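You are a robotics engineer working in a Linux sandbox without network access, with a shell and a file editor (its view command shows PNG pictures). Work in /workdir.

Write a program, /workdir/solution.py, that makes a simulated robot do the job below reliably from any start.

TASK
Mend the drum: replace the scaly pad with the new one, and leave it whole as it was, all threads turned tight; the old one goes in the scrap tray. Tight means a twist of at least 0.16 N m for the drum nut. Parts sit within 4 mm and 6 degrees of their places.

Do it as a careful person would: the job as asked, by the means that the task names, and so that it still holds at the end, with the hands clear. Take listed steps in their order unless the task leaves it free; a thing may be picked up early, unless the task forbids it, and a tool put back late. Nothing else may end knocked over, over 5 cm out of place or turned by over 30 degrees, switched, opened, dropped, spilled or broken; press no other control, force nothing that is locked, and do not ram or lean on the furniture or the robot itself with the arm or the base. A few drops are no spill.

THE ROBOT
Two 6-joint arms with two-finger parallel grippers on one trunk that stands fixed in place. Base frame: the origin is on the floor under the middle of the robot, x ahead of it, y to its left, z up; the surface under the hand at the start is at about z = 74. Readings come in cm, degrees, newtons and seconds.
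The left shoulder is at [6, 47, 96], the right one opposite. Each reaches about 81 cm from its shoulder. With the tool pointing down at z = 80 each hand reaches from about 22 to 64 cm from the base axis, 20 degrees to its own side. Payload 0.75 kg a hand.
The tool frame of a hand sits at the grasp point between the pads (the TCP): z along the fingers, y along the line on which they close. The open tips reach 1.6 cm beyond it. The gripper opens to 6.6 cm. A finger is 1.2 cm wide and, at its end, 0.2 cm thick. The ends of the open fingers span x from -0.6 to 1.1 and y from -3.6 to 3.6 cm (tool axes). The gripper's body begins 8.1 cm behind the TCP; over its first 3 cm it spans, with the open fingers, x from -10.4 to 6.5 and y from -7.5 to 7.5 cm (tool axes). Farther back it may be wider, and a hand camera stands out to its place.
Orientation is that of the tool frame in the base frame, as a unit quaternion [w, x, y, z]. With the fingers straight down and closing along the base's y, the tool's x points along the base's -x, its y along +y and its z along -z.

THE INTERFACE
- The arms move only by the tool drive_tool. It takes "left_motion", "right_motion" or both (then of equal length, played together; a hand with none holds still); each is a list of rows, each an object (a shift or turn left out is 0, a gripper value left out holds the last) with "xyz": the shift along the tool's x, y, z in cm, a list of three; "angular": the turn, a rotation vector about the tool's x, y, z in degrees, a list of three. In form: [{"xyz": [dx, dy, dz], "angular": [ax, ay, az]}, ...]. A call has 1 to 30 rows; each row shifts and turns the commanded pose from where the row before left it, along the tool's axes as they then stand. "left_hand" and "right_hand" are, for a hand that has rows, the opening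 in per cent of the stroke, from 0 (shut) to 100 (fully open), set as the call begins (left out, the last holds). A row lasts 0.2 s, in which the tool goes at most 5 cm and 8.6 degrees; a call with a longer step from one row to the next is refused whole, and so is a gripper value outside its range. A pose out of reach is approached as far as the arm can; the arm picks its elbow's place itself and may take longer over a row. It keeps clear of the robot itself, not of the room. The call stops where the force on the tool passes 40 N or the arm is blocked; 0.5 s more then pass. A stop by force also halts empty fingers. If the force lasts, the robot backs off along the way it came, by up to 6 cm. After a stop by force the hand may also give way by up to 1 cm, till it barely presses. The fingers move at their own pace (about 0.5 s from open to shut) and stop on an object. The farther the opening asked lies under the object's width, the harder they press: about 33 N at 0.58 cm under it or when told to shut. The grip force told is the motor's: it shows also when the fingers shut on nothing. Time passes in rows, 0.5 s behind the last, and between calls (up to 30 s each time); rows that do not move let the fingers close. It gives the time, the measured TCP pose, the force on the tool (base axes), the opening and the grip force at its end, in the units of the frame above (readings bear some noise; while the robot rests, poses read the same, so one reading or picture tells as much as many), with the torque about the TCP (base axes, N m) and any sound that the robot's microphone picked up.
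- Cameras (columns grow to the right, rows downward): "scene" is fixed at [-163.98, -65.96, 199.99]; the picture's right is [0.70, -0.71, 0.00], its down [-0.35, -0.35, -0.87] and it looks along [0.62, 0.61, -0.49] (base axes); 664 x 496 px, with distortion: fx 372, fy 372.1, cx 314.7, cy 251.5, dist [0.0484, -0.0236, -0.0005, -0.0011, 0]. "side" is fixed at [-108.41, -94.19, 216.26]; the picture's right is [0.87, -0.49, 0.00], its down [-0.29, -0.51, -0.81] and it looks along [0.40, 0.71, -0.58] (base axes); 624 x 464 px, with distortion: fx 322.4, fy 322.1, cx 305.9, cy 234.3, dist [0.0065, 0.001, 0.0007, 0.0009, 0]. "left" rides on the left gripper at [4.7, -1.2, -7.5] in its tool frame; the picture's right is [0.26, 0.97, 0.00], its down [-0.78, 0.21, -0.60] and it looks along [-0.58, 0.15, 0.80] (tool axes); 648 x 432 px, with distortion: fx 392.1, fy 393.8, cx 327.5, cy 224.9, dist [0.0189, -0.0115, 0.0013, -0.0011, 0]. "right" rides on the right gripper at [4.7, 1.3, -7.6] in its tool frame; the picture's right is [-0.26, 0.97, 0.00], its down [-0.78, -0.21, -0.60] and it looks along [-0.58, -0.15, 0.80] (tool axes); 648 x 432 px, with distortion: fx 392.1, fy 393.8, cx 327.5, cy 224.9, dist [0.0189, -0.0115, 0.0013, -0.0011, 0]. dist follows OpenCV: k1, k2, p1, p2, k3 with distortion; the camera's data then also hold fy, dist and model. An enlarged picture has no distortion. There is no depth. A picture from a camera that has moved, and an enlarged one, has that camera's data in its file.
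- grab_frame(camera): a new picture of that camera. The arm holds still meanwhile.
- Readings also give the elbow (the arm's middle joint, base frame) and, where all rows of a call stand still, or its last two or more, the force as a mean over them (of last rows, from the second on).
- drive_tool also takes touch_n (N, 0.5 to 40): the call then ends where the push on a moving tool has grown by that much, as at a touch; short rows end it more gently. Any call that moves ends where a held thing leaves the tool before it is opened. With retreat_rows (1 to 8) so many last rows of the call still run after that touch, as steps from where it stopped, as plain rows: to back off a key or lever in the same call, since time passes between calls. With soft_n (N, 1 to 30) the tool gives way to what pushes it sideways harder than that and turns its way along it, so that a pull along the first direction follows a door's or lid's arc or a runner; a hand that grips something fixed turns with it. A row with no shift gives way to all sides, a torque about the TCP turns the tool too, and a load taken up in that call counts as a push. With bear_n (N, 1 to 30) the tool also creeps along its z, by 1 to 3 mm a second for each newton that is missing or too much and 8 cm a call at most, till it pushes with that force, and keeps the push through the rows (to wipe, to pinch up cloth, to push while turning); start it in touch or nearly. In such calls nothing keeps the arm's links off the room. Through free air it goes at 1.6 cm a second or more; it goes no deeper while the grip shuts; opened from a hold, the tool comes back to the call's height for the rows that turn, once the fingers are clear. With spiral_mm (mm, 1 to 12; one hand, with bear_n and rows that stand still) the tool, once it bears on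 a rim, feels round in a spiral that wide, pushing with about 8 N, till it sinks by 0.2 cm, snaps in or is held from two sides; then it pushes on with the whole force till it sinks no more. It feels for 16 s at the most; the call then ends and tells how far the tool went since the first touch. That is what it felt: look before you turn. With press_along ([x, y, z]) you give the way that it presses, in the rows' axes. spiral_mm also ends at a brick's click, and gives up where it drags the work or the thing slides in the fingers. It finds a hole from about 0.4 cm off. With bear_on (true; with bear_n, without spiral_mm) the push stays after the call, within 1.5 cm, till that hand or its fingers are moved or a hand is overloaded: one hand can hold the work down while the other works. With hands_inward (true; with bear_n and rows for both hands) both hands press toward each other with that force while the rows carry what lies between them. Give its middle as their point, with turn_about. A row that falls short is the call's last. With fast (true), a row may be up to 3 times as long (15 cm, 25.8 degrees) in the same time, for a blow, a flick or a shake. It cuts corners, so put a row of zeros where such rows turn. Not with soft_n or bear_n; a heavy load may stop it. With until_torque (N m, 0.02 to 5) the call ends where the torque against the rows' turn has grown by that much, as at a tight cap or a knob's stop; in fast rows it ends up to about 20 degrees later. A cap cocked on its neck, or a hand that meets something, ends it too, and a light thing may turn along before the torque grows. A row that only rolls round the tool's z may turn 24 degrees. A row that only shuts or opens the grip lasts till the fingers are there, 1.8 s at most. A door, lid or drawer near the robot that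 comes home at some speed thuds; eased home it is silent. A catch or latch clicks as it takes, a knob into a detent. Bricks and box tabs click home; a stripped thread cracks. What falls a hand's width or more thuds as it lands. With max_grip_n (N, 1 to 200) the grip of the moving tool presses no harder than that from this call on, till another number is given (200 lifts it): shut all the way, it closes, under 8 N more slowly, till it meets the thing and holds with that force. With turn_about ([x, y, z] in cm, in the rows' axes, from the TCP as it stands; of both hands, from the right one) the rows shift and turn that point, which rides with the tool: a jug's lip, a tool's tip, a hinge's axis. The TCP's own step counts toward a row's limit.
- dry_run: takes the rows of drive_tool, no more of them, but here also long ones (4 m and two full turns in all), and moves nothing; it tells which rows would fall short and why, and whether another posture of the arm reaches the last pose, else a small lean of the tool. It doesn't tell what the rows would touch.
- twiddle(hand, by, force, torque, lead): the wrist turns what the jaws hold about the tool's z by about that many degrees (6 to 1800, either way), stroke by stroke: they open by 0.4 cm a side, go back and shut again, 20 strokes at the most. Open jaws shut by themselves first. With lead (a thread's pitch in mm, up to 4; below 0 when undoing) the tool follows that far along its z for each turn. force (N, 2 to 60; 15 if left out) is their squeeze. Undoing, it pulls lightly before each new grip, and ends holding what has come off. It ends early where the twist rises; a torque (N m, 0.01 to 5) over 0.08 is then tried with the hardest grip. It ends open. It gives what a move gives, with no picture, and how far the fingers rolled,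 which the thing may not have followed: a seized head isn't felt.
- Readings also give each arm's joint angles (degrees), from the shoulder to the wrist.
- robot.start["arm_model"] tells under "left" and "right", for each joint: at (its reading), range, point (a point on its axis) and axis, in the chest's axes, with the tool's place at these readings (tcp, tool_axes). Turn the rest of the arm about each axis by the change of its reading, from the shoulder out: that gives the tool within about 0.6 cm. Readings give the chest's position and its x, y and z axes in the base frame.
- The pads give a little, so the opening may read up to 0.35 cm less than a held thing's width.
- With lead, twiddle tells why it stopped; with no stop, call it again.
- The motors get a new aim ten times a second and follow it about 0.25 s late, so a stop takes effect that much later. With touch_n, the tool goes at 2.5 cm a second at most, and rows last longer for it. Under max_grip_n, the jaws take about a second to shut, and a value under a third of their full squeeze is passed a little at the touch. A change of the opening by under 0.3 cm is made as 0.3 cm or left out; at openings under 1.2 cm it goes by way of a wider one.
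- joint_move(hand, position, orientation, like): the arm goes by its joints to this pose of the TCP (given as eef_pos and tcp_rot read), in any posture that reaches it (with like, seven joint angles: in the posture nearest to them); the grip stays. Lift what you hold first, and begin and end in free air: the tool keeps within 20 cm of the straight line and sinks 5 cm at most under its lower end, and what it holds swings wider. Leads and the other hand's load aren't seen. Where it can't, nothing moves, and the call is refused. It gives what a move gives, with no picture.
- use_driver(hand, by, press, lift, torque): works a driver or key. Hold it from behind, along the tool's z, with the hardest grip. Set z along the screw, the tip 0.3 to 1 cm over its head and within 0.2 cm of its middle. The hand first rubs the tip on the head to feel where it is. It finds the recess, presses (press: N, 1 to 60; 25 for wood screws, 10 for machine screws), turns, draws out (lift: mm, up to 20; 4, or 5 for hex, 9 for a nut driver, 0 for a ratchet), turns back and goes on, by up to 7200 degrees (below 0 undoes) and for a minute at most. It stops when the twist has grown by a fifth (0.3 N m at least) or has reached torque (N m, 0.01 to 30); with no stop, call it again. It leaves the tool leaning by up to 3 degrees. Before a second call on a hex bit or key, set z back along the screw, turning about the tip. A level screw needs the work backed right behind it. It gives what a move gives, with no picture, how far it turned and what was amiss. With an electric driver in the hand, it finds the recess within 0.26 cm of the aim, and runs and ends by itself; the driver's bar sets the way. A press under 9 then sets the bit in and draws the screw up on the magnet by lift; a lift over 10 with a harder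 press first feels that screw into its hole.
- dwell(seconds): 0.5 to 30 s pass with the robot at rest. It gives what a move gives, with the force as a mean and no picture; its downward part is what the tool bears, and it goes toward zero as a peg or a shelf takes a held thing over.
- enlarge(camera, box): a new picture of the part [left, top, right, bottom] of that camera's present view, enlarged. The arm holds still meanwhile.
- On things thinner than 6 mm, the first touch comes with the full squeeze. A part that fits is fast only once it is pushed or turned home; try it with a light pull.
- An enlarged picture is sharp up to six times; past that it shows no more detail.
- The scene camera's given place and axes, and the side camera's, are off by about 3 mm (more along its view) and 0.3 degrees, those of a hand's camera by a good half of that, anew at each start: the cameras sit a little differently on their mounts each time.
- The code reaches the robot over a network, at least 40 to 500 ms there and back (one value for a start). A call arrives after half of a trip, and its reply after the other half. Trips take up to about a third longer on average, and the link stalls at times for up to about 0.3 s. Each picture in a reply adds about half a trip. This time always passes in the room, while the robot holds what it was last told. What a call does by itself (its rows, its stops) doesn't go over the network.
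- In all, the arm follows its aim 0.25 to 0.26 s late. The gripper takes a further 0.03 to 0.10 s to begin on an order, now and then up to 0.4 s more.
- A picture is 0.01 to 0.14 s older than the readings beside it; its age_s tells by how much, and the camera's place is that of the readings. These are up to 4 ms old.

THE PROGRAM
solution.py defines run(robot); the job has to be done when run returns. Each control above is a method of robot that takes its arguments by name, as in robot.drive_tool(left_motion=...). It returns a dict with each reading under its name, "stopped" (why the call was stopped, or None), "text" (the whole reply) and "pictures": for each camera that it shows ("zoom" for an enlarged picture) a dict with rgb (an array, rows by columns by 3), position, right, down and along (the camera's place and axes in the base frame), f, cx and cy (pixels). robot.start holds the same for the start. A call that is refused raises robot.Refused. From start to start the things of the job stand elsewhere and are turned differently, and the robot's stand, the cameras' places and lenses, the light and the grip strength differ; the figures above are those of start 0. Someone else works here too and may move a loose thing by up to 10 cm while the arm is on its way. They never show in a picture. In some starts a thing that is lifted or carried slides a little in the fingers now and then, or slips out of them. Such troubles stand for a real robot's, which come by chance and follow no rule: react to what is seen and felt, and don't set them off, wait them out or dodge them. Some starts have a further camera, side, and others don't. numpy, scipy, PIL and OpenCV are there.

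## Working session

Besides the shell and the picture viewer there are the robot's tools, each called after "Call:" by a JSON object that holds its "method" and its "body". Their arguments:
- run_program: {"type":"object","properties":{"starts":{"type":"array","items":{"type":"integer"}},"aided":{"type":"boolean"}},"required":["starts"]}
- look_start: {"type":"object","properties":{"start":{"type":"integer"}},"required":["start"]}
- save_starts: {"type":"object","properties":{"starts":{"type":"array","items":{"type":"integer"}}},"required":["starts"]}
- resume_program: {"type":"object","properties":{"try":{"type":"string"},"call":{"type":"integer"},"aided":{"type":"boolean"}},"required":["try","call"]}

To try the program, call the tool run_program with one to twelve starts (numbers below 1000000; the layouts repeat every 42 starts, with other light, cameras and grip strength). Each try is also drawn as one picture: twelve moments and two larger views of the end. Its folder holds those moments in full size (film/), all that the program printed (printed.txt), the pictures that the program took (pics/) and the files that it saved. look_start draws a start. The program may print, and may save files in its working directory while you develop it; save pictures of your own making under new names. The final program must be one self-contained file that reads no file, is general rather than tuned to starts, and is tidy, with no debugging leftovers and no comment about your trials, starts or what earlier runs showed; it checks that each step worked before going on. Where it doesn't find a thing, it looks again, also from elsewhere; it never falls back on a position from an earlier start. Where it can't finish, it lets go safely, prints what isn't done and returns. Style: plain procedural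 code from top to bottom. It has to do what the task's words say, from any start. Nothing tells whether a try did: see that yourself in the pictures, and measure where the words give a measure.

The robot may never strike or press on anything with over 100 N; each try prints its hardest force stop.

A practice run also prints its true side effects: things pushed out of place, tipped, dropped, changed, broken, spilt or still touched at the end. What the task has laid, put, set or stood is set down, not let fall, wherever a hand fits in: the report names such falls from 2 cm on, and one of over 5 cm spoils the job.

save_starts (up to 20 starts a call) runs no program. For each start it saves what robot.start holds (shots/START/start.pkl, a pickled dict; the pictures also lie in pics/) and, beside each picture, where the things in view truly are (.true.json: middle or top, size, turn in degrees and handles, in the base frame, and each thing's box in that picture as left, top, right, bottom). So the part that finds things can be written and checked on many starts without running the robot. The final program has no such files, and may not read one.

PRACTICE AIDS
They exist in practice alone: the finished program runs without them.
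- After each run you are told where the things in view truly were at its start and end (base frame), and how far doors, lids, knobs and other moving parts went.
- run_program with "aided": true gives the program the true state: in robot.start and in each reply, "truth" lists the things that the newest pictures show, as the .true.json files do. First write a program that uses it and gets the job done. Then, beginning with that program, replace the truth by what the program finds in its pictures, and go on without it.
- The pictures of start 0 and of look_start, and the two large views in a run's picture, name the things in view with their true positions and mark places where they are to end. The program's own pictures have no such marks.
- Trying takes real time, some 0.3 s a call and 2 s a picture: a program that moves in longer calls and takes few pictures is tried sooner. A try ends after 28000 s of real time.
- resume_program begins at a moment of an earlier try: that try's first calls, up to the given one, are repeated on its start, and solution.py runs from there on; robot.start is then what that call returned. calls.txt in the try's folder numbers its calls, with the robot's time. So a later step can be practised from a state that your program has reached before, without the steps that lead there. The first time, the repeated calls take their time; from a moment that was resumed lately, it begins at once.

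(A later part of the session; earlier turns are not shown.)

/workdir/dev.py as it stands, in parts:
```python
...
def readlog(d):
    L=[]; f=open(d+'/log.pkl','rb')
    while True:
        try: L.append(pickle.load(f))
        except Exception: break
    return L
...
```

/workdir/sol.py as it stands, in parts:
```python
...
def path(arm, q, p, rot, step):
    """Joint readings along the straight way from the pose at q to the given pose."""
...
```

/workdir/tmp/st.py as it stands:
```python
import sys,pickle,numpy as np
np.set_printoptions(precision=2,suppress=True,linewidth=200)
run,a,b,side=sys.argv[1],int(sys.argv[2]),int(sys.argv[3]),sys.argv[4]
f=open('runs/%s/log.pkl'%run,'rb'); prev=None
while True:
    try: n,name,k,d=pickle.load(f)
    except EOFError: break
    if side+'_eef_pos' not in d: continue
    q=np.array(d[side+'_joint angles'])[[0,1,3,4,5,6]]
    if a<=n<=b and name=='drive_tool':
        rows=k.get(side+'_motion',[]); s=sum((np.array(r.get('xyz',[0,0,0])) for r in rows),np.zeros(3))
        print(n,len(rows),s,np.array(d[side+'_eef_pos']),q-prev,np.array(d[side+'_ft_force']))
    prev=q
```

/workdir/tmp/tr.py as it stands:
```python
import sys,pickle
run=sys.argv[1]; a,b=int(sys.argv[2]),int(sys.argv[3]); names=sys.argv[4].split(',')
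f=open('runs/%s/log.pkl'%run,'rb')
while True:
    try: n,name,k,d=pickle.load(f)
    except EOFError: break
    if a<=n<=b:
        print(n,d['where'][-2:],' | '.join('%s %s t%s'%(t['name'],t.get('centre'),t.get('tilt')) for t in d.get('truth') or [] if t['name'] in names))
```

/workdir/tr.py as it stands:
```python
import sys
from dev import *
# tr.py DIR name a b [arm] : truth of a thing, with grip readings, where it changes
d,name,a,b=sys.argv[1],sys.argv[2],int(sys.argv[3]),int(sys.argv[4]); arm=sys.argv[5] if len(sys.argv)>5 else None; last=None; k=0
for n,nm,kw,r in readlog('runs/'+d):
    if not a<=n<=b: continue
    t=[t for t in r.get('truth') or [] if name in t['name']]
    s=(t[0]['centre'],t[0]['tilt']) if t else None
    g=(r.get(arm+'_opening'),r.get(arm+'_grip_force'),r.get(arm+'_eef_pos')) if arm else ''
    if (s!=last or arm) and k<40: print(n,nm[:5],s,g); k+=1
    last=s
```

View /workdir/runs/074_start187/film.png

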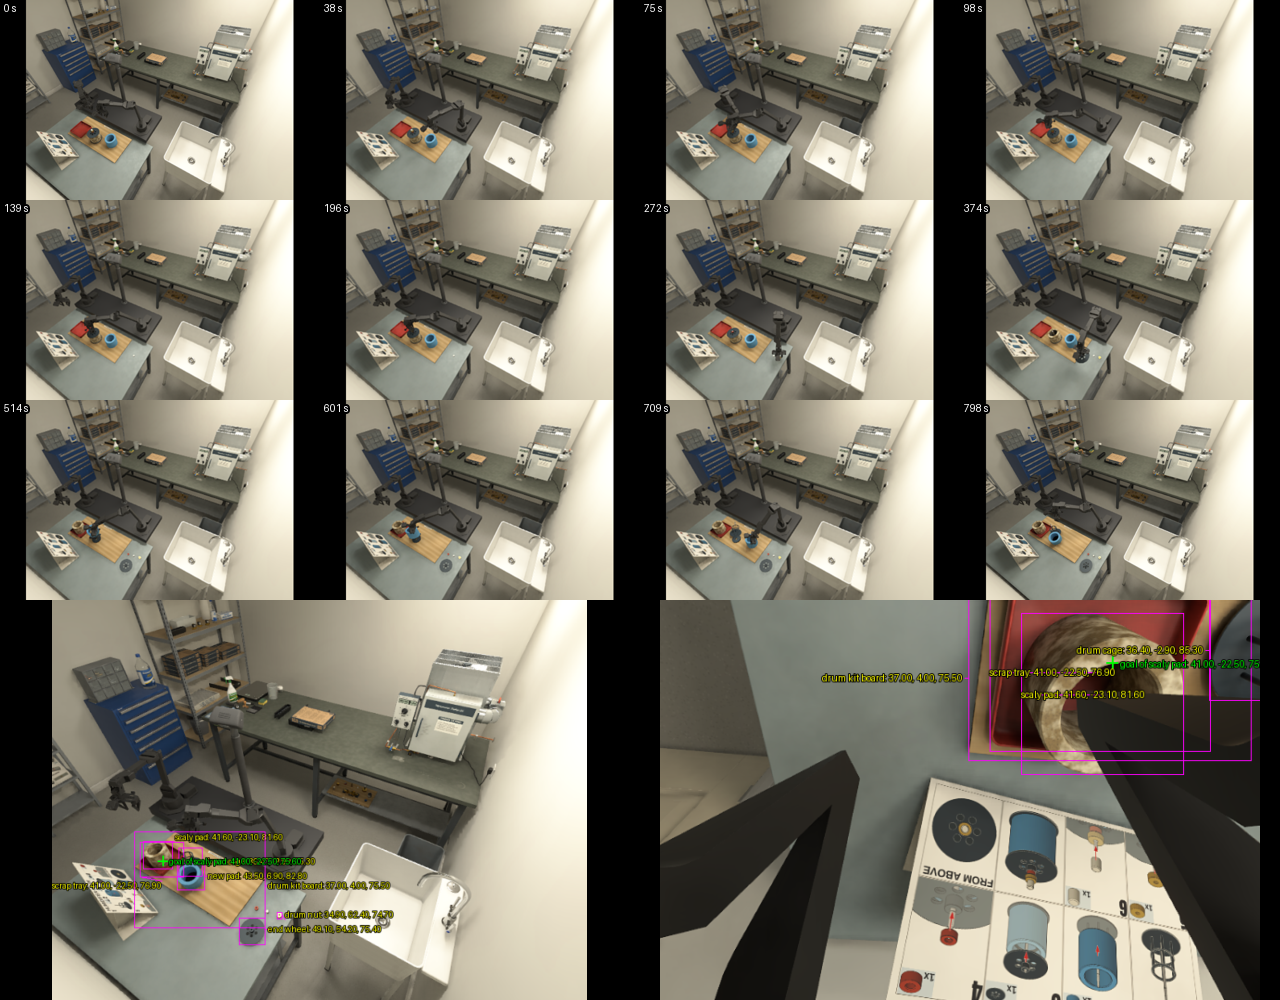

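```bash
cd /workdir; python3 tmp/tr.py 074_start187 325 440 "new pad,drum cage" | cut -c1-170 | awk 'NR%1==0' | head -120; python3 tmp/st.py 074_start187 328 346 left
```

```text
325 ['pinch_pad', 'grip'] new pad [36.6, 24.5, 81.2] t0 | drum cage [41.5, 4.0, 85.5] t0
326 ['raise_pad', 'travel'] new pad [37.5, 25.3, 87.4] t12 | drum cage [41.5, 4.0, 85.5] t0
327 ['raise_pad', 'travel'] new pad [37.3, 25.3, 104.4] t12 | drum cage [41.5, 4.0, 85.5] t0
328 ['slip_on', 'travel'] new pad [42.2, 4.7, 104.9] t13 | drum cage [41.5, 4.0, 85.5] t0
329 ['slip_on', 'travel'] new pad [42.5, 5.1, 93.8] t12 | drum cage [41.2, 3.6, 85.8] t3
330 ['slip_on', 'settle'] new pad [41.9, 4.6, 93.7] t5 | drum cage [41.1, 3.3, 85.9] t5
331 ['slip_on', 'settle'] new pad [42.0, 4.6, 93.7] t5 | drum cage [41.1, 3.3, 85.9] t5
332 ['slip_on', 'settle'] new pad [41.9, 4.6, 93.7] t5 | drum cage [41.0, 3.3, 85.9] t5
333 ['slip_on', 'settle'] new pad [41.9, 4.6, 93.7] t5 | drum cage [41.0, 3.3, 85.9] t5
334 ['slip_on', 'settle'] new pad [41.9, 4.6, 93.7] t5 | drum cage [41.0, 3.3, 85.9] t5
335 ['slip_on', 'settle'] new pad [41.9, 4.5, 93.7] t5 | drum cage [41.0, 3.3, 85.9] t5
336 ['slip_on', 'settle'] new pad [41.8, 4.6, 93.8] t5 | drum cage [41.0, 3.3, 85.9] t5
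337 ['slip_on', 'settle'] new pad [41.9, 4.8, 94.7] t4 | drum cage [40.3, 2.9, 86.2] t10
338 ['slip_on', 'dive'] new pad [41.8, 4.8, 94.8] t2 | drum cage [40.2, 2.9, 86.2] t10
339 ['slip_on', 'ease'] new pad [41.6, 4.5, 94.8] t2 | drum cage [40.2, 2.8, 86.2] t11
340 ['slip_on', 'ease'] new pad [41.0, 4.2, 94.7] t2 | drum cage [39.9, 2.7, 86.3] t12
341 ['slip_on', 'ease'] new pad [40.6, 3.9, 94.9] t2 | drum cage [39.6, 2.5, 86.4] t15
342 ['slip_on', 'ease'] new pad [39.4, 3.0, 95.2] t3 | drum cage [38.5, 1.6, 86.6] t22
343 ['slip_on', 'ease'] new pad [39.2, 3.0, 95.1] t3 | drum cage [38.4, 1.7, 86.6] t22
344 ['slip_on', 'grip'] new pad [38.8, 3.3, 95.0] t2 | drum cage [36.8, 1.4, 86.4] t29
345 ['slide', 'travel'] new pad [41.1, 3.7, 94.8] t10 | drum cage [37.4, 0.7, 86.5] t28
346 ['slide', 'settle'] new pad [41.0, 4.1, 94.5] t10 | drum cage [36.9, 0.7, 86.4] t30
347 ['slide', 'settle'] new pad [41.0, 4.0, 94.4] t10 | drum cage [36.8, 0.6, 86.3] t31
348 ['slide', 'travel'] new pad [40.5, 3.4, 94.0] t13 | drum cage [36.4, -0.2, 86.1] t34
349 ['slide', 'settle'] new pad [40.5, 3.5, 93.8] t15 | drum cage [36.4, -0.2, 86.1] t34
350 ['slide', 'settle'] new pad [40.5, 3.6, 93.7] t16 | drum cage [36.4, -0.2, 86.1] t34
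351 ['slide', 'travel'] new pad [41.4, 3.2, 93.4] t25 | drum cage [37.4, -1.8, 85.9] t36
352 ['slide', 'settle'] new pad [40.6, 4.2, 92.5] t27 | drum cage [37.0, -1.5, 86.0] t35
353 ['slide', 'settle'] new pad [40.5, 3.6, 92.8] t25 | drum cage [37.4, -1.9, 85.9] t36
354 ['slide', 'travel'] new pad [40.5, 3.5, 92.2] t29 | drum cage [37.3, -2.0, 85.9] t36
355 ['slide', 'travel'] new pad [40.4, 3.4, 91.7] t35 | drum cage [37.0, -2.3, 86.0] t38
356 ['slide', 'travel'] new pad [40.6, 3.5, 91.1] t40 | drum cage [37.2, -2.4, 86.0] t38
357 ['slide', 'settle'] new pad [40.6, 3.6, 91.0] t41 | drum cage [37.2, -2.4, 86.0] t38
358 ['slide', 'settle'] new pad [40.6, 3.6, 90.9] t41 | drum cage [37.2, -2.5, 86.0] t38
359 ['slide', 'travel'] new pad [40.3, 3.8, 91.0] t42 | drum cage [37.0, -2.4, 86.0] t38
360 ['slide', 'settle'] new pad [40.2, 3.8, 91.1] t42 | drum cage [37.0, -2.3, 86.0] t37
361 ['slide', 'settle'] new pad [40.5, 3.6, 91.3] t40 | drum cage [37.7, -2.3, 86.0] t35
362 ['slide', 'travel'] new pad [41.0, 2.9, 91.5] t35 | drum cage [39.6, -3.0, 85.9] t34
363 ['slide', 'travel'] new pad [41.4, 3.0, 92.1] t31 | drum cage [40.4, -2.9, 86.0] t33
364 ['slide', 'travel'] new pad [41.4, 2.9, 92.6] t27 | drum cage [40.8, -2.9, 86.0] t33
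365 ['slide', 'settle'] new pad [41.5, 3.0, 92.7] t27 | drum cage [40.9, -3.0, 86.0] t33
366 ['slide', 'travel'] new pad [42.0, 3.3, 93.5] t21 | drum cage [40.7, -2.9, 86.0] t33
367 ['slide', 'settle'] new pad [41.6, 3.1, 93.2] t21 | drum cage [40.7, -2.9, 86.0] t33
368 ['slide', 'travel'] new pad [42.2, 3.3, 94.1] t16 | drum cage [40.7, -2.9, 86.0] t33
369 ['slide', 'settle'] new pad [41.6, 3.4, 93.9] t17 | drum cage [40.1, -2.9, 86.0] t33
370 ['slide', 'settle'] new pad [42.1, 3.9, 94.0] t17 | drum cage [40.7, -2.9, 86.0] t33
371 ['slide', 'travel'] new pad [42.3, 3.4, 94.6] t12 | drum cage [40.7, -2.9, 86.0] t33
372 ['slide', 'settle'] new pad [42.4, 3.6, 94.6] t12 | drum cage [40.7, -2.9, 86.0] t33
373 ['raise_pad', 'travel'] new pad [43.0, 4.3, 105.6] t9 | drum cage [40.7, -2.9, 86.0] t33
374 ['raise_pad', 'travel'] new pad [42.8, 4.0, 105.7] t9 | drum cage [40.7, -2.9, 86.0] t33
375 ['stand_pad', 'travel'] new pad [37.8, 24.6, 106.0] t9 | drum cage [40.7, -2.9, 86.0] t33
376 ['stand_pad', 'travel'] new pad [38.5, 24.3, 84.8] t12 | drum cage [40.7, -2.9, 86.0] t33
377 ['stand_pad', 'settle'] new pad [40.0, 23.9, 81.2] t0 | drum cage [40.7, -2.9, 86.0] t33
378 ['see_pad', 'travel'] new pad [40.0, 24.0, 81.2] t0 | drum cage [40.7, -2.9, 86.0] t33
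379 ['see_pad', 'travel'] new pad [40.0, 24.0, 81.2] t0 | drum cage [40.7, -2.9, 86.0] t33
380 ['fit_pad', 'see_pad'] new pad [40.0, 24.0, 81.2] t0 | drum cage [40.7, -2.9, 86.0] t33
381 ['see_pad', 'travel'] new pad [40.0, 24.0, 81.2] t0 | drum cage [40.7, -2.9, 86.0] t33
382 ['fit_pad', 'see_pad'] new pad [40.0, 24.0, 81.2] t0 | drum cage [40.7, -2.9, 86.0] t33
383 ['pinch_pad', 'travel'] new pad [40.0, 24.0, 81.2] t0 | drum cage [40.7, -2.9, 86.0] t33
384 ['pinch_pad', 'travel'] new pad [40.0, 24.0, 81.2] t0 | drum cage [40.7, -2.9, 86.0] t33
385 ['pinch_pad', 'settle'] new pad [40.0, 24.0, 81.2] t0 | drum cage [40.7, -2.9, 86.0] t33
386 ['fit_pad', 'pinch_pad'] new pad [40.0, 24.0, 81.2] t0 | drum cage [40.7, -2.9, 86.0] t33
387 ['pinch_pad', 'travel'] new pad [40.0, 24.0, 81.2] t0 | drum cage [40.7, -2.9, 86.0] t33
388 ['pinch_pad', 'settle'] new pad [40.0, 24.0, 81.2] t0 | drum cage [40.7, -2.9, 86.0] t33
389 ['pinch_pad', 'settle'] new pad [40.0, 24.0, 81.2] t0 | drum cage [40.7, -2.9, 86.0] t33
390 ['pinch_pad', 'settle'] new pad [40.0, 24.0, 81.2] t0 | drum cage [40.7, -2.9, 86.0] t33
391 ['pinch_pad', 'grip'] new pad [39.8, 23.8, 81.3] t1 | drum cage [40.7, -2.9, 86.0] t33
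392 ['raise_pad', 'travel'] new pad [40.1, 23.8, 88.5] t1 | drum cage [40.7, -2.9, 86.0] t33
393 ['raise_pad', 'travel'] new pad [39.9, 23.5, 106.2] t1 | drum cage [40.7, -2.9, 86.0] t33
394 ['slip_on', 'travel'] new pad [41.4, 3.5, 106.3] t1 | drum cage [40.7, -2.9, 86.0] t33
395 ['slip_on', 'travel'] new pad [41.8, 4.0, 95.2] t1 | drum cage [40.7, -2.9, 86.0] t33
396 ['slip_on', 'settle'] new pad [41.6, 3.7, 94.4] t1 | drum cage [40.7, -2.9, 86.0] t33
397 ['slip_on', 'dive'] new pad [41.7, 3.6, 94.1] t1 | drum cage [40.7, -2.9, 86.0] t33
398 ['slip_on', 'dive'] new pad [41.7, 3.5, 93.8] t1 | drum cage [40.7, -2.9, 86.0] t33
399 ['slip_on', 'dive'] new pad [41.5, 3.6, 93.3] t2 | drum cage [40.7, -2.9, 86.0] t33
400 ['slip_on', 'dive'] new pad [41.6, 3.5, 93.3] t1 | drum cage [40.7, -2.9, 86.0] t33
401 ['slip_on', 'dive'] new pad [41.5, 3.6, 92.9] t2 | drum cage [40.6, -2.9, 86.0] t33
402 ['slip_on', 'dive'] new pad [41.6, 3.8, 92.4] t2 | drum cage [40.6, -2.9, 86.0] t33
403 ['slip_on', 'dive'] new pad [41.4, 3.7, 92.1] t2 | drum cage [40.1, -3.0, 86.0] t33
404 ['slip_on', 'grip'] new pad [41.2, 4.3, 92.1] t3 | drum cage [37.2, -2.2, 85.9] t35
405 ['slide', 'travel'] new pad [41.3, 4.7, 91.6] t5 | drum cage [37.2, -2.2, 85.9] t36
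406 ['slide', 'settle'] new pad [40.9, 4.2, 91.8] t9 | drum cage [36.2, -3.5, 85.9] t44
407 ['slide', 'settle'] new pad [40.6, 4.1, 92.0] t11 | drum cage [35.7, -3.9, 85.8] t47
408 ['slide', 'travel'] new pad [40.5, 3.7, 91.5] t14 | drum cage [35.4, -4.5, 85.7] t51
409 ['slide', 'settle'] new pad [40.5, 3.7, 91.6] t15 | drum cage [35.3, -4.7, 85.6] t52
410 ['slide', 'travel'] new pad [41.2, 3.8, 90.5] t14 | drum cage [35.4, -5.1, 85.6] t53
411 ['slide', 'settle'] new pad [41.2, 3.7, 90.3] t15 | drum cage [35.2, -4.8, 85.6] t53
412 ['slide', 'settle'] new pad [41.1, 3.6, 90.3] t15 | drum cage [35.1, -4.8, 85.6] t53
413 ['slide', 'travel'] new pad [41.5, 3.2, 89.9] t17 | drum cage [35.1, -4.6, 85.7] t51
414 ['slide', 'settle'] new pad [40.4, 2.7, 89.0] t18 | drum cage [33.8, -5.1, 85.8] t47
415 ['slide', 'settle'] new pad [40.7, 2.9, 89.0] t17 | drum cage [34.0, -4.9, 85.9] t45
416 ['slide', 'travel'] new pad [41.2, 3.4, 88.3] t16 | drum cage [34.5, -4.4, 85.9] t41
417 ['slide', 'settle'] new pad [40.9, 3.4, 88.2] t18 | drum cage [34.3, -4.6, 85.9] t43
418 ['slide', 'settle'] new pad [40.9, 3.4, 88.2] t17 | drum cage [34.4, -4.6, 85.9] t42
419 ['slide', 'travel'] new pad [41.0, 3.6, 84.6] t6 | drum cage [34.3, -3.2, 85.3] t14
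420 ['slide', 'settle'] new pad [40.6, 3.9, 84.0] t9 | drum cage [34.7, -2.2, 85.3] t11
421 ['free_hand', 'grip'] new pad [41.2, 4.2, 83.9] t9 | drum cage [34.7, -2.3, 85.3] t11
422 ['free_hand', 'travel'] new pad [46.1, 5.9, 83.5] t33 | drum cage [33.8, -2.1, 85.2] t16
423 ['free_hand', 'travel'] new pad [45.5, 5.2, 83.2] t27 | drum cage [33.8, -2.1, 85.2] t16
424 ['free_hand', 'grip'] new pad [45.5, 5.2, 83.2] t27 | drum cage [33.8, -2.1, 85.2] t16
425 ['free_hand', 'travel'] new pad [45.5, 5.2, 83.2] t27 | drum cage [33.8, -2.1, 85.2] t16
426 ['see_pad', 'travel'] new pad [45.5, 5.2, 83.2] t27 | drum cage [33.8, -2.1, 85.2] t16
427 ['fit_pad', 'see_pad'] new pad [45.5, 5.2, 83.2] t27 | drum cage [33.8, -2.1, 85.2] t16
428 ['see_pad', 'travel'] new pad [45.5, 5.2, 83.2] t27 | drum cage [33.8, -2.1, 85.2] t16
429 ['fit_pad', 'see_pad'] new pad [45.5, 5.2, 83.2] t27 | drum cage [33.8, -2.1, 85.2] t16
430 ['pinch_pad', 'travel'] new pad [45.5, 5.2, 83.2] t27 | drum cage [33.8, -2.1, 85.2] t16
431 ['pinch_pad', 'travel'] new pad [45.5, 5.2, 83.2] t27 | drum cage [33.8, -2.1, 85.2] t16
432 ['pinch_pad', 'settle'] new pad [45.5, 5.2, 83.2] t27 | drum cage [33.8, -2.1, 85.2] t16
433 ['pinch_pad', 'travel'] new pad [45.5, 5.2, 83.2] t27 | drum cage [33.8, -2.1, 85.2] t16
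434 ['pinch_pad', 'settle'] new pad [45.5, 5.2, 83.2] t27 | drum cage [33.8, -2.1, 85.2] t16
435 ['pinch_pad', 'settle'] new pad [45.5, 5.2, 83.2] t27 | drum cage [33.8, -2.1, 85.2] t16
436 ['pinch_pad', 'grip'] new pad [45.4, 5.4, 83.3] t28 | drum cage [33.8, -2.1, 85.2] t16
437 ['slide', 'travel'] new pad [45.5, 5.3, 84.8] t28 | drum cage [33.8, -2.1, 85.2] t16
438 ['slide', 'settle'] new pad [45.3, 5.4, 84.3] t27 | drum cage [33.8, -2.1, 85.2] t16
439 ['slide', 'travel'] new pad [45.5, 5.4, 85.8] t26 | drum cage [33.8, -2.1, 85.2] t16
440 ['slide', 'travel'] new pad [45.5, 5.4, 87.0] t26 | drum cage [33.8, -2.1, 85.2] t16
328 11 [-15.23 -11.54   8.97] [ 44.88   7.89 112.28] [ 22.7  32.9 -43.5 -12.5   7.7  24.3] [-5.   5.2 -4.5]
329 8 [ 6.17  1.47 10.06] [ 45.43   8.49 101.13] [ -1.   -2.3  25.2   0.7 -23.5  -0.8] [ 1.2 -0.2  2.3]
330 4 [ 0.51 -0.83  0.71] [ 45.47   8.45 100.53] [ 0.1  0.1  1.1  0.  -1.4  0. ] [2.6 0.3 6.2]
331 2 [ 0.21 -0.35  0.09] [ 45.42   8.51 100.24] [ 0.   0.   0.6  0.  -0.5  0.3] [ 3.8 -0.3  6. ]
332 2 [ 0.12 -0.37  0.14] [ 45.37   8.52 100.22] [-0.1  0.   0.   0.2  0.2 -0.3] [1.  3.1 5.6]
333 2 [ 0.06 -0.34  0.15] [ 45.35   8.52 100.22] [0.  0.  0.  0.  0.  0.1] [4.4 1.7 6.7]
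334 2 [ 0.07 -0.32  0.17] [ 45.33   8.49 100.22] [ 0.1  0.   0.   0.1  0.  -0.1] [1.8 4.2 7. ]
335 2 [ 0.08 -0.3   0.18] [ 45.37   8.41 100.26] [ 0.   0.3 -0.5  0.   0.4  0. ] [0.9 5.9 7.1]
336 3 [ 0.72 -0.24  0.3 ] [ 45.26   8.46 100.24] [ 0.  -0.3  0.4  0.  -0.2  0. ] [ 6.   1.6 12. ]
337 3 [ 0.51 -0.17  1.23] [45.42  8.57 99.19] [-0.2  0.9  0.4  0.1 -0.5 -0.3] [ 4.7  3.9 12.8]
338 2 [0.12 0.01 0.26] [45.4   8.68 98.87] [ 0.   0.3 -0.1 -0.3  0.4  0.2] [ 3.8  6.6 11. ]
339 2 [-0.2  -0.02 -0.44] [45.14  8.44 98.78] [0.3 0.1 0.1 0.2 0.1 0.1] [4.4 4.3 7.8]
340 2 [-0.2  -0.02 -0.44] [44.77  8.16 98.68] [ 0.5 -0.1  0.2  0.1 -0.1  0.2] [6.7 0.6 7.2]
341 2 [-0.2  -0.03 -0.44] [44.35  7.85 98.84] [ 0.4 -0.2  0.   0.3  0.2  0. ] [4.2 1.2 6.5]
342 2 [-0.2  -0.03 -0.44] [43.33  7.17 98.77] [1.2 0.  0.  0.5 0.7 0. ] [ 1.9 -1.   2.1]
343 2 [-0.19 -0.03 -0.44] [43.12  7.03 98.76] [ 0.2  0.   0.1 -0.1  0.1  0. ] [ 1.6 -0.4  0.1]
344 3 [0. 0. 0.] [42.99  6.96 98.59] [ 0.2 -0.1  0.3 -0.1 -0.4  0. ] [ 3.7 -4.1  1.1]
345 5 [0.58 3.29 2.43] [45.32  8.11 97.68] [-2.3  0.5  1.9 -0.4 -5.1  0.2] [ 0.6 -0.8  7.3]
346 2 [ 0.27 -0.04 -0.05] [45.26  8.47 97.3 ] [-0.1  0.1  0.3 -0.6  0.6  0.2] [-0.3 -0.2  4.1]
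```

```bash
cd /workdir; grep -n "" runs/074_start187/notes.txt | sed -n '472,560p' | cut -c1-170 | grep -v travel
```

```text
472: 391  579.8  pinch_pad  -> True (9) 
473: 391  579.8  > raise_pad [left]
476: 393  585.7  raise_pad  -> None (2) 
477: 393  585.7  > slip_on [left]
480: 396  592.1   settle [left,[ 45.35   8.22 100.21],M,0.10,0.30,8] -> None (1) miss [ 0.01 -0.06  0.1 ] [ 0.1  0.2 -0.1]
481: 403  599.6   dive [left,2.00] -> True (7) [45.38  8.   98.05] load 0.6
482: 403  599.6   ease [left] -> None (0) [45.38  8.   98.05] load 0.6
483: 404  600.9   grip [left,1.60,3] -> 1.30 (1) 32.00
484: 404  600.9   > slide [left,[45.35  8.22 90.11],M]
486: 407  604.8    settle [left,[45.35  8.22 96.69],M,0.15,0.50,2] -> None (2) miss [-0.    0.12 -0.23] [0.2 0.  0.1]
488: 409  607.7    settle [left,[45.35  8.22 95.38],M,0.15,0.50,2] -> None (1) miss [ 0.02 -0.03  0.12] [-0.1 -0.   0.1]
490: 412  611.6    settle [left,[45.35  8.22 94.06],M,0.15,0.50,2] -> None (2) miss [ 0.12  0.22 -0.04] [0.  0.1 0.2]
492: 415  615.7    settle [left,[45.35  8.22 92.74],M,0.15,0.50,2] -> None (2) miss [-0.32 -0.24 -0.43] [ 0.7  0.4 -0.4]
494: 418  619.9    settle [left,[45.35  8.22 91.43],M,0.15,0.50,2] -> None (2) miss [0.   0.1  0.02] [0.3 0.2 0.2]
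496: 420  621.5     !! ['stopped in row 1 (left hand): the held thing left the tool; the commanded pose is now the measured one']
497: 420  622.5    x settle Trouble('the new pad came loose in the fingers')
498: 420  622.5   x slide Trouble('the new pad came loose in the fingers')
499: 420  622.5  x slip_on Trouble('the new pad came loose in the fingers')
500: 420  622.5 x fit_pad Trouble('the new pad came loose in the fingers')
501: 420  622.5 > free_hand [left]
502: 420  622.5  ease [left] -> None (0) [44.74  7.59 89.78] load 0.4
503: 421  623.9  grip [left,3.30] -> 3.35 (1) 0.50
506: 424  628.5  grip [left,4.33] -> 4.33 (1) 0.10
508: 425  629.6 free_hand  -> None (5) 
509: 425  629.6 > fit_pad [left]
510: 425  629.6  > see_pad [left,new pad]
512: 427  631.5   locate_pad [_,new pad] -> <[43.45  4.55 77.95] t[24.1  9.8] seen 1.00 sup 0.99> (0) new pad [45.5, 5.2, 83.2] t27
514: 429  636.6   locate_pad [_,new pad] -> <[43.39  4.59 77.95] t[24.2  9.8] seen 1.00 sup 0.98> (0) new pad [45.5, 5.2, 83.2] t27
515: 429  636.6  see_pad  -> None (4) 
516: 429  636.6  > pinch_pad [left,new pad,False]
519: 432  642.3   settle [left,[52.37 11.01 89.1 ],M,0.20,0.50,3] -> None (1) miss [ 0.01  0.05 -0.04] [0.1 0.2 0.1]
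521: 435  645.7   settle [left,[51.27 10.56 86.79],M,0.10,0.15,6] -> None (2) miss [ 0.02 -0.02  0.  ] [-0.   0.4 -0.2]
522: 436  648.8   grip [left,0,4] -> 1.82 (1) 3.10
523: 436  648.8  pinch_pad  -> True (7) 
524: 436  648.8  > raise_pad [left]
525: 436  648.8   > slide [left,[51.17 10.57 99.57],M]
527: 438  652.0    settle [left,[51.17 10.57 87.88],M,0.15,0.50,2] -> None (1) miss [-0.08  0.06 -0.21] [-0.   0.2  0.1]
529: 439  654.0    settle [left,[51.17 10.57 89.18],M,0.15,0.50,2] -> None (0) miss [0.01 0.04 0.04] [ 0.1  0.1 -0. ]
531: 440  655.1    settle [left,[51.17 10.57 90.48],M,0.15,0.50,2] -> None (0) miss [ 0.02  0.04 -0.01] [-0.1 -0.1  0.1]
533: 441  656.2    settle [left,[51.17 10.57 91.78],M,0.15,0.50,2] -> None (0) miss [ 0.03  0.08 -0.05] [ 0.  -0.1  0.1]
535: 442  657.2    settle [left,[51.17 10.57 93.08],M,0.15,0.50,2] -> None (0) miss [ 0.08 -0.01  0.05] [ 0.2 -0.1 -0.1]
537: 443  658.3    settle [left,[51.17 10.57 94.38],M,0.15,0.50,2] -> None (0) miss [-0.05  0.05 -0.07] [ 0.2 -0.  -0.1]
539: 444  659.4    settle [left,[51.17 10.57 95.67],M,0.15,0.50,2] -> None (0) miss [-0.03 -0.07 -0.01] [-0.2  0.1  0. ]
541: 446  661.7    settle [left,[51.17 10.57 96.97],M,0.15,0.50,2] -> None (1) miss [-0.03 -0.06  0.1 ] [-0.  -0.1 -0.1]
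543: 447  662.8    settle [left,[51.17 10.57 98.27],M,0.15,0.50,2] -> None (0) miss [-0.   -0.07  0.03] [-0.1 -0.3  0. ]
545: 449  665.1    settle [left,[51.17 10.57 99.57],M,0.15,0.50,2] -> None (1) miss [0.04 0.13 0.13] [-0.1  0.2  0.4]
546: 449  665.1   slide  -> True (13) 
549: 451  670.1  raise_pad  -> None (15) 
550: 451  670.1  > stand_pad [left]
553: 457  681.3   settle [left,[39.94 29.42 88.62],M,0.30,0.40,4] -> None (4) miss [-0.15  0.05 -0.09] [ 1.7  2.7 -0.3]
554: 467  692.3   dive [left,2.50] -> False (10) [39.75 29.71 87.04] load 2.5
555: 468  693.4   ease [left] -> None (1) [39.78 29.73 87.05] load 0.3
556: 469  694.9   grip [left,3.30] -> 3.27 (1) 0.10
559: 471  698.2  stand_pad  -> None (20) 
560: 471  698.2  > see_pad [left,new pad]
```

```bash
cd /workdir; cat tmp/tr.py; cat > tmp/padtilt.py <<'E'
import sys; sys.path.insert(0,'.')
from lib import *
from multiprocessing import Pool
def one(d):
    out=[]
    try: L=readlog(d)
    except Exception as e: return out
    T={}; cur=None
    for i,(n,name,k,r) in enumerate(L):
        for t in r.get('truth') or []: T[t['name']]=t
        w=r.get('where') or []
        if name=='drive_tool' and 'fit_pad' in w and 'pinch_pad' in w and w[-1]=='grip' and k.get('left_hand')==0:
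            cur=dict(run=d[5:],n=n,ask=k.get('max_grip_n'),f=r['left_grip_force'],w=r['left_opening'],seq=[],cage=0); out.append(cur)
        elif cur is not None and name=='drive_tool' and 'left_motion' in k and ('raise_pad' in w or 'slip_on' in w) and 'new pad' in T:
            if 'slip_on' in w and 'drum cage' in T: cur['cage']=max(cur['cage'],T['drum cage']['tilt'])
            if len(cur['seq'])<5: cur['seq'].append((T['new pad']['tilt'],r['left_grip_force'],r['left_opening']))
    return out
ds=sorted(sum([glob.glob('runs/'+a+'*') for a in sys.argv[1:]],[]))
with Pool(6) as P: R=sum(P.map(one,ds),[])
pickle.dump(R,open('tmp/padtilt.pkl','wb'))
R=[r for r in R if r['ask']==9 and len(r['seq'])>=4]
print(len(R))
for r in sorted(R,key=lambda r:-r['seq'][2][0])[:40]: print(r['run'],r['n'],r['f'],r['w'],r['seq'][:4],'cage',r['cage'])
print(np.percentile([r['f'] for r in R],[0,10,50,90,100]))
E
ls runs | cut -c1-3 | uniq -c | tail -42 | tr '\n' ' '; python3 tmp/padtilt.py 04 05 060 061 062 063 066 071 074
```

```text
import sys,pickle
run=sys.argv[1]; a,b=int(sys.argv[2]),int(sys.argv[3]); names=sys.argv[4].split(',')
f=open('runs/%s/log.pkl'%run,'rb')
while True:
    try: n,name,k,d=pickle.load(f)
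    except EOFError: break
    if a<=n<=b:
        print(n,d['where'][-2:],' | '.join('%s %s t%s'%(t['name'],t.get('centre'),t.get('tilt')) for t in d.get('truth') or [] if t['name'] in names))
      1 033       7 034      12 035      12 036       1 037       1 038      10 039       6 040       5 041      12 042       1 043       8 044       8 045      12 046       8 047       1 048      12 049       1 050       1 051       1 052       1 053      12 054      12 055       8 056       4 057       8 058      12 059      12 060       1 061       1 062      12 063      12 064      12 065      12 066      12 067       1 068       1 069       1 070      12 071       6 072       5 073      12 074 108
074_start187 325 4.5 1.75 [(12, 8.5, 1.65), (12, 7.7, 1.43), (13, 5.7, 1.4), (12, 7.6, 1.3)] cage 38
071_start175 335 8.4 1.69 [(2, 6.8, 1.33), (1, 5.9, 1.15), (4, 8.9, 0.99), (1, 8.5, 0.99)] cage 3
059_start88 320 5.6 1.62 [(1, 7.3, 1.38), (2, 5.4, 1.18), (3, 9.4, 1.02), (1, 8.0, 1.02)] cage 0
054_start59 306 7.1 1.88 [(2, 6.4, 1.58), (2, 7.2, 1.3), (2, 6.2, 1.26), (2, 5.7, 1.26)] cage 2
054_start67 308 6.5 1.8 [(0, 6.5, 1.55), (1, 5.4, 1.38), (2, 5.9, 1.26), (2, 5.7, 1.22)] cage 1
054_start69 340 5.5 1.76 [(1, 5.2, 1.49), (0, 8.0, 1.3), (2, 5.6, 1.22), (2, 5.2, 1.22)] cage 1
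054_start73 314 6.6 1.62 [(0, 6.8, 1.35), (0, 6.5, 1.22), (2, 6.5, 1.22), (1, 6.6, 1.22)] cage 3
055_start72 334 6.6 1.85 [(7, 6.1, 1.69), (6, 7.0, 1.38), (2, 8.1, 1.22), (3, 7.2, 1.17)] cage 2
055_start76 325 6.1 1.66 [(1, 7.7, 1.41), (1, 7.2, 1.29), (2, 12.0, 1.18), (1, 8.4, 1.11)] cage 1
055_start77 313 6.4 1.62 [(0, 5.9, 1.38), (0, 6.4, 1.24), (2, 6.4, 1.24), (0, 6.0, 1.24)] cage 2
055_start85 316 6.0 1.66 [(1, 6.9, 1.43), (1, 6.4, 1.24), (2, 7.7, 1.09), (2, 7.0, 1.07)] cage 0
058_start8 543 8.2 1.65 [(2, 6.9, 1.32), (2, 6.7, 1.15), (2, 6.2, 1.13), (2, 6.0, 1.12)] cage 0
059_start93 348 6.5 1.64 [(1, 6.8, 1.36), (2, 9.1, 1.15), (2, 6.8, 1.08), (2, 7.2, 1.08)] cage 1
060_start111 317 5.5 1.8 [(1, 6.2, 1.55), (0, 5.3, 1.37), (2, 5.9, 1.22), (1, 5.5, 1.22)] cage 1
063_start119 295 6.8 1.62 [(1, 6.5, 1.35), (1, 6.8, 1.22), (2, 6.4, 1.19), (1, 6.5, 1.19)] cage 0
066_start148 318 5.2 1.82 [(1, 6.6, 1.58), (0, 8.2, 1.35), (2, 5.2, 1.27), (0, 5.4, 1.27)] cage 2
066_start149 324 6.1 1.56 [(1, 7.1, 1.3), (0, 6.6, 1.12), (2, 6.0, 1.09), (0, 5.8, 1.12)] cage 1
066_start153 314 4.9 1.79 [(1, 6.9, 1.55), (0, 5.3, 1.38), (2, 5.2, 1.25), (1, 5.9, 1.25)] cage 2
066_start157 329 6.3 1.61 [(1, 6.6, 1.32), (1, 6.8, 1.19), (2, 6.3, 1.17), (1, 6.0, 1.17)] cage 1
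071_start176 422 5.9 1.62 [(1, 5.6, 1.32), (1, 9.8, 1.06), (2, 8.7, 1.02), (1, 8.1, 0.99)] cage 2
071_start179 321 5.4 1.81 [(1, 6.5, 1.41), (1, 5.8, 1.29), (2, 5.4, 1.26), (2, 9.2, 1.18)] cage 0
071_start183 330 7.2 1.73 [(1, 6.1, 1.4), (1, 5.4, 1.3), (2, 6.5, 1.15), (0, 6.5, 1.15)] cage 0
074_start191 372 6.9 1.59 [(1, 6.6, 1.33), (1, 7.2, 1.15), (2, 5.8, 1.15), (1, 6.0, 1.15)] cage 3
074_start195 307 6.3 1.85 [(1, 6.3, 1.54), (1, 7.2, 1.25), (2, 6.0, 1.21), (1, 5.5, 1.21)] cage 0
054_start143 308 7.2 1.89 [(1, 6.3, 1.6), (2, 6.6, 1.32), (1, 5.7, 1.27), (2, 5.8, 1.26)] cage 1
054_start33 320 8.6 1.81 [(1, 8.3, 1.54), (1, 7.0, 1.3), (1, 5.0, 1.27), (0, 5.7, 1.27)] cage 3
054_start62 315 6.9 1.86 [(0, 6.2, 1.58), (1, 5.2, 1.41), (1, 6.3, 1.27), (1, 5.6, 1.27)] cage 0
054_start68 311 4.9 1.82 [(1, 5.9, 1.57), (0, 7.2, 1.33), (1, 5.5, 1.29), (1, 5.5, 1.26)] cage 1
054_start72 348 9.1 1.79 [(1, 9.3, 1.51), (0, 7.1, 1.3), (1, 6.0, 1.27), (1, 8.1, 1.17)] cage 0
054_start74 326 6.3 1.86 [(0, 7.0, 1.58), (1, 5.7, 1.42), (1, 6.3, 1.3), (0, 5.7, 1.28)] cage 1
055_start78 317 4.6 1.82 [(1, 6.5, 1.57), (1, 7.0, 1.32), (1, 5.3, 1.27), (1, 8.9, 1.21)] cage 6
055_start79 326 5.2 1.74 [(0, 6.1, 1.47), (1, 7.1, 1.23), (1, 6.0, 1.19), (1, 6.0, 1.19)] cage 1
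055_start80 305 9.2 1.71 [(1, 6.8, 1.47), (1, 7.4, 1.23), (1, 5.4, 1.19), (2, 5.8, 1.19)] cage 0
055_start81 374 6.7 1.83 [(1, 7.3, 1.56), (1, 9.3, 1.34), (1, 6.0, 1.25), (1, 6.4, 1.25)] cage 5
055_start84 327 8.8 1.76 [(0, 5.1, 1.5), (0, 7.0, 1.25), (1, 5.7, 1.25), (0, 5.6, 1.22)] cage 2
055_start86 318 6.3 1.85 [(1, 6.2, 1.56), (1, 7.1, 1.33), (1, 5.9, 1.27), (2, 5.5, 1.27)] cage 0
055_start87 347 6.2 1.67 [(1, 6.5, 1.4), (0, 6.1, 1.24), (1, 5.6, 1.24), (1, 6.4, 1.24)] cage 3
058_start4 417 6.5 1.63 [(1, 6.1, 1.32), (0, 5.5, 1.2), (1, 6.0, 1.19), (1, 5.4, 1.18)] cage 2
058_start7 502 5.8 1.6 [(2, 6.0, 1.35), (2, 5.8, 1.2), (1, 8.9, 1.05), (2, 8.4, 1.02)] cage 1
059_start89 339 6.5 1.58 [(1, 6.7, 1.32), (0, 6.8, 1.16), (1, 5.7, 1.16), (1, 4.9, 1.12)] cage 0
[4.2  5.07 6.   8.3  9.5 ]
```

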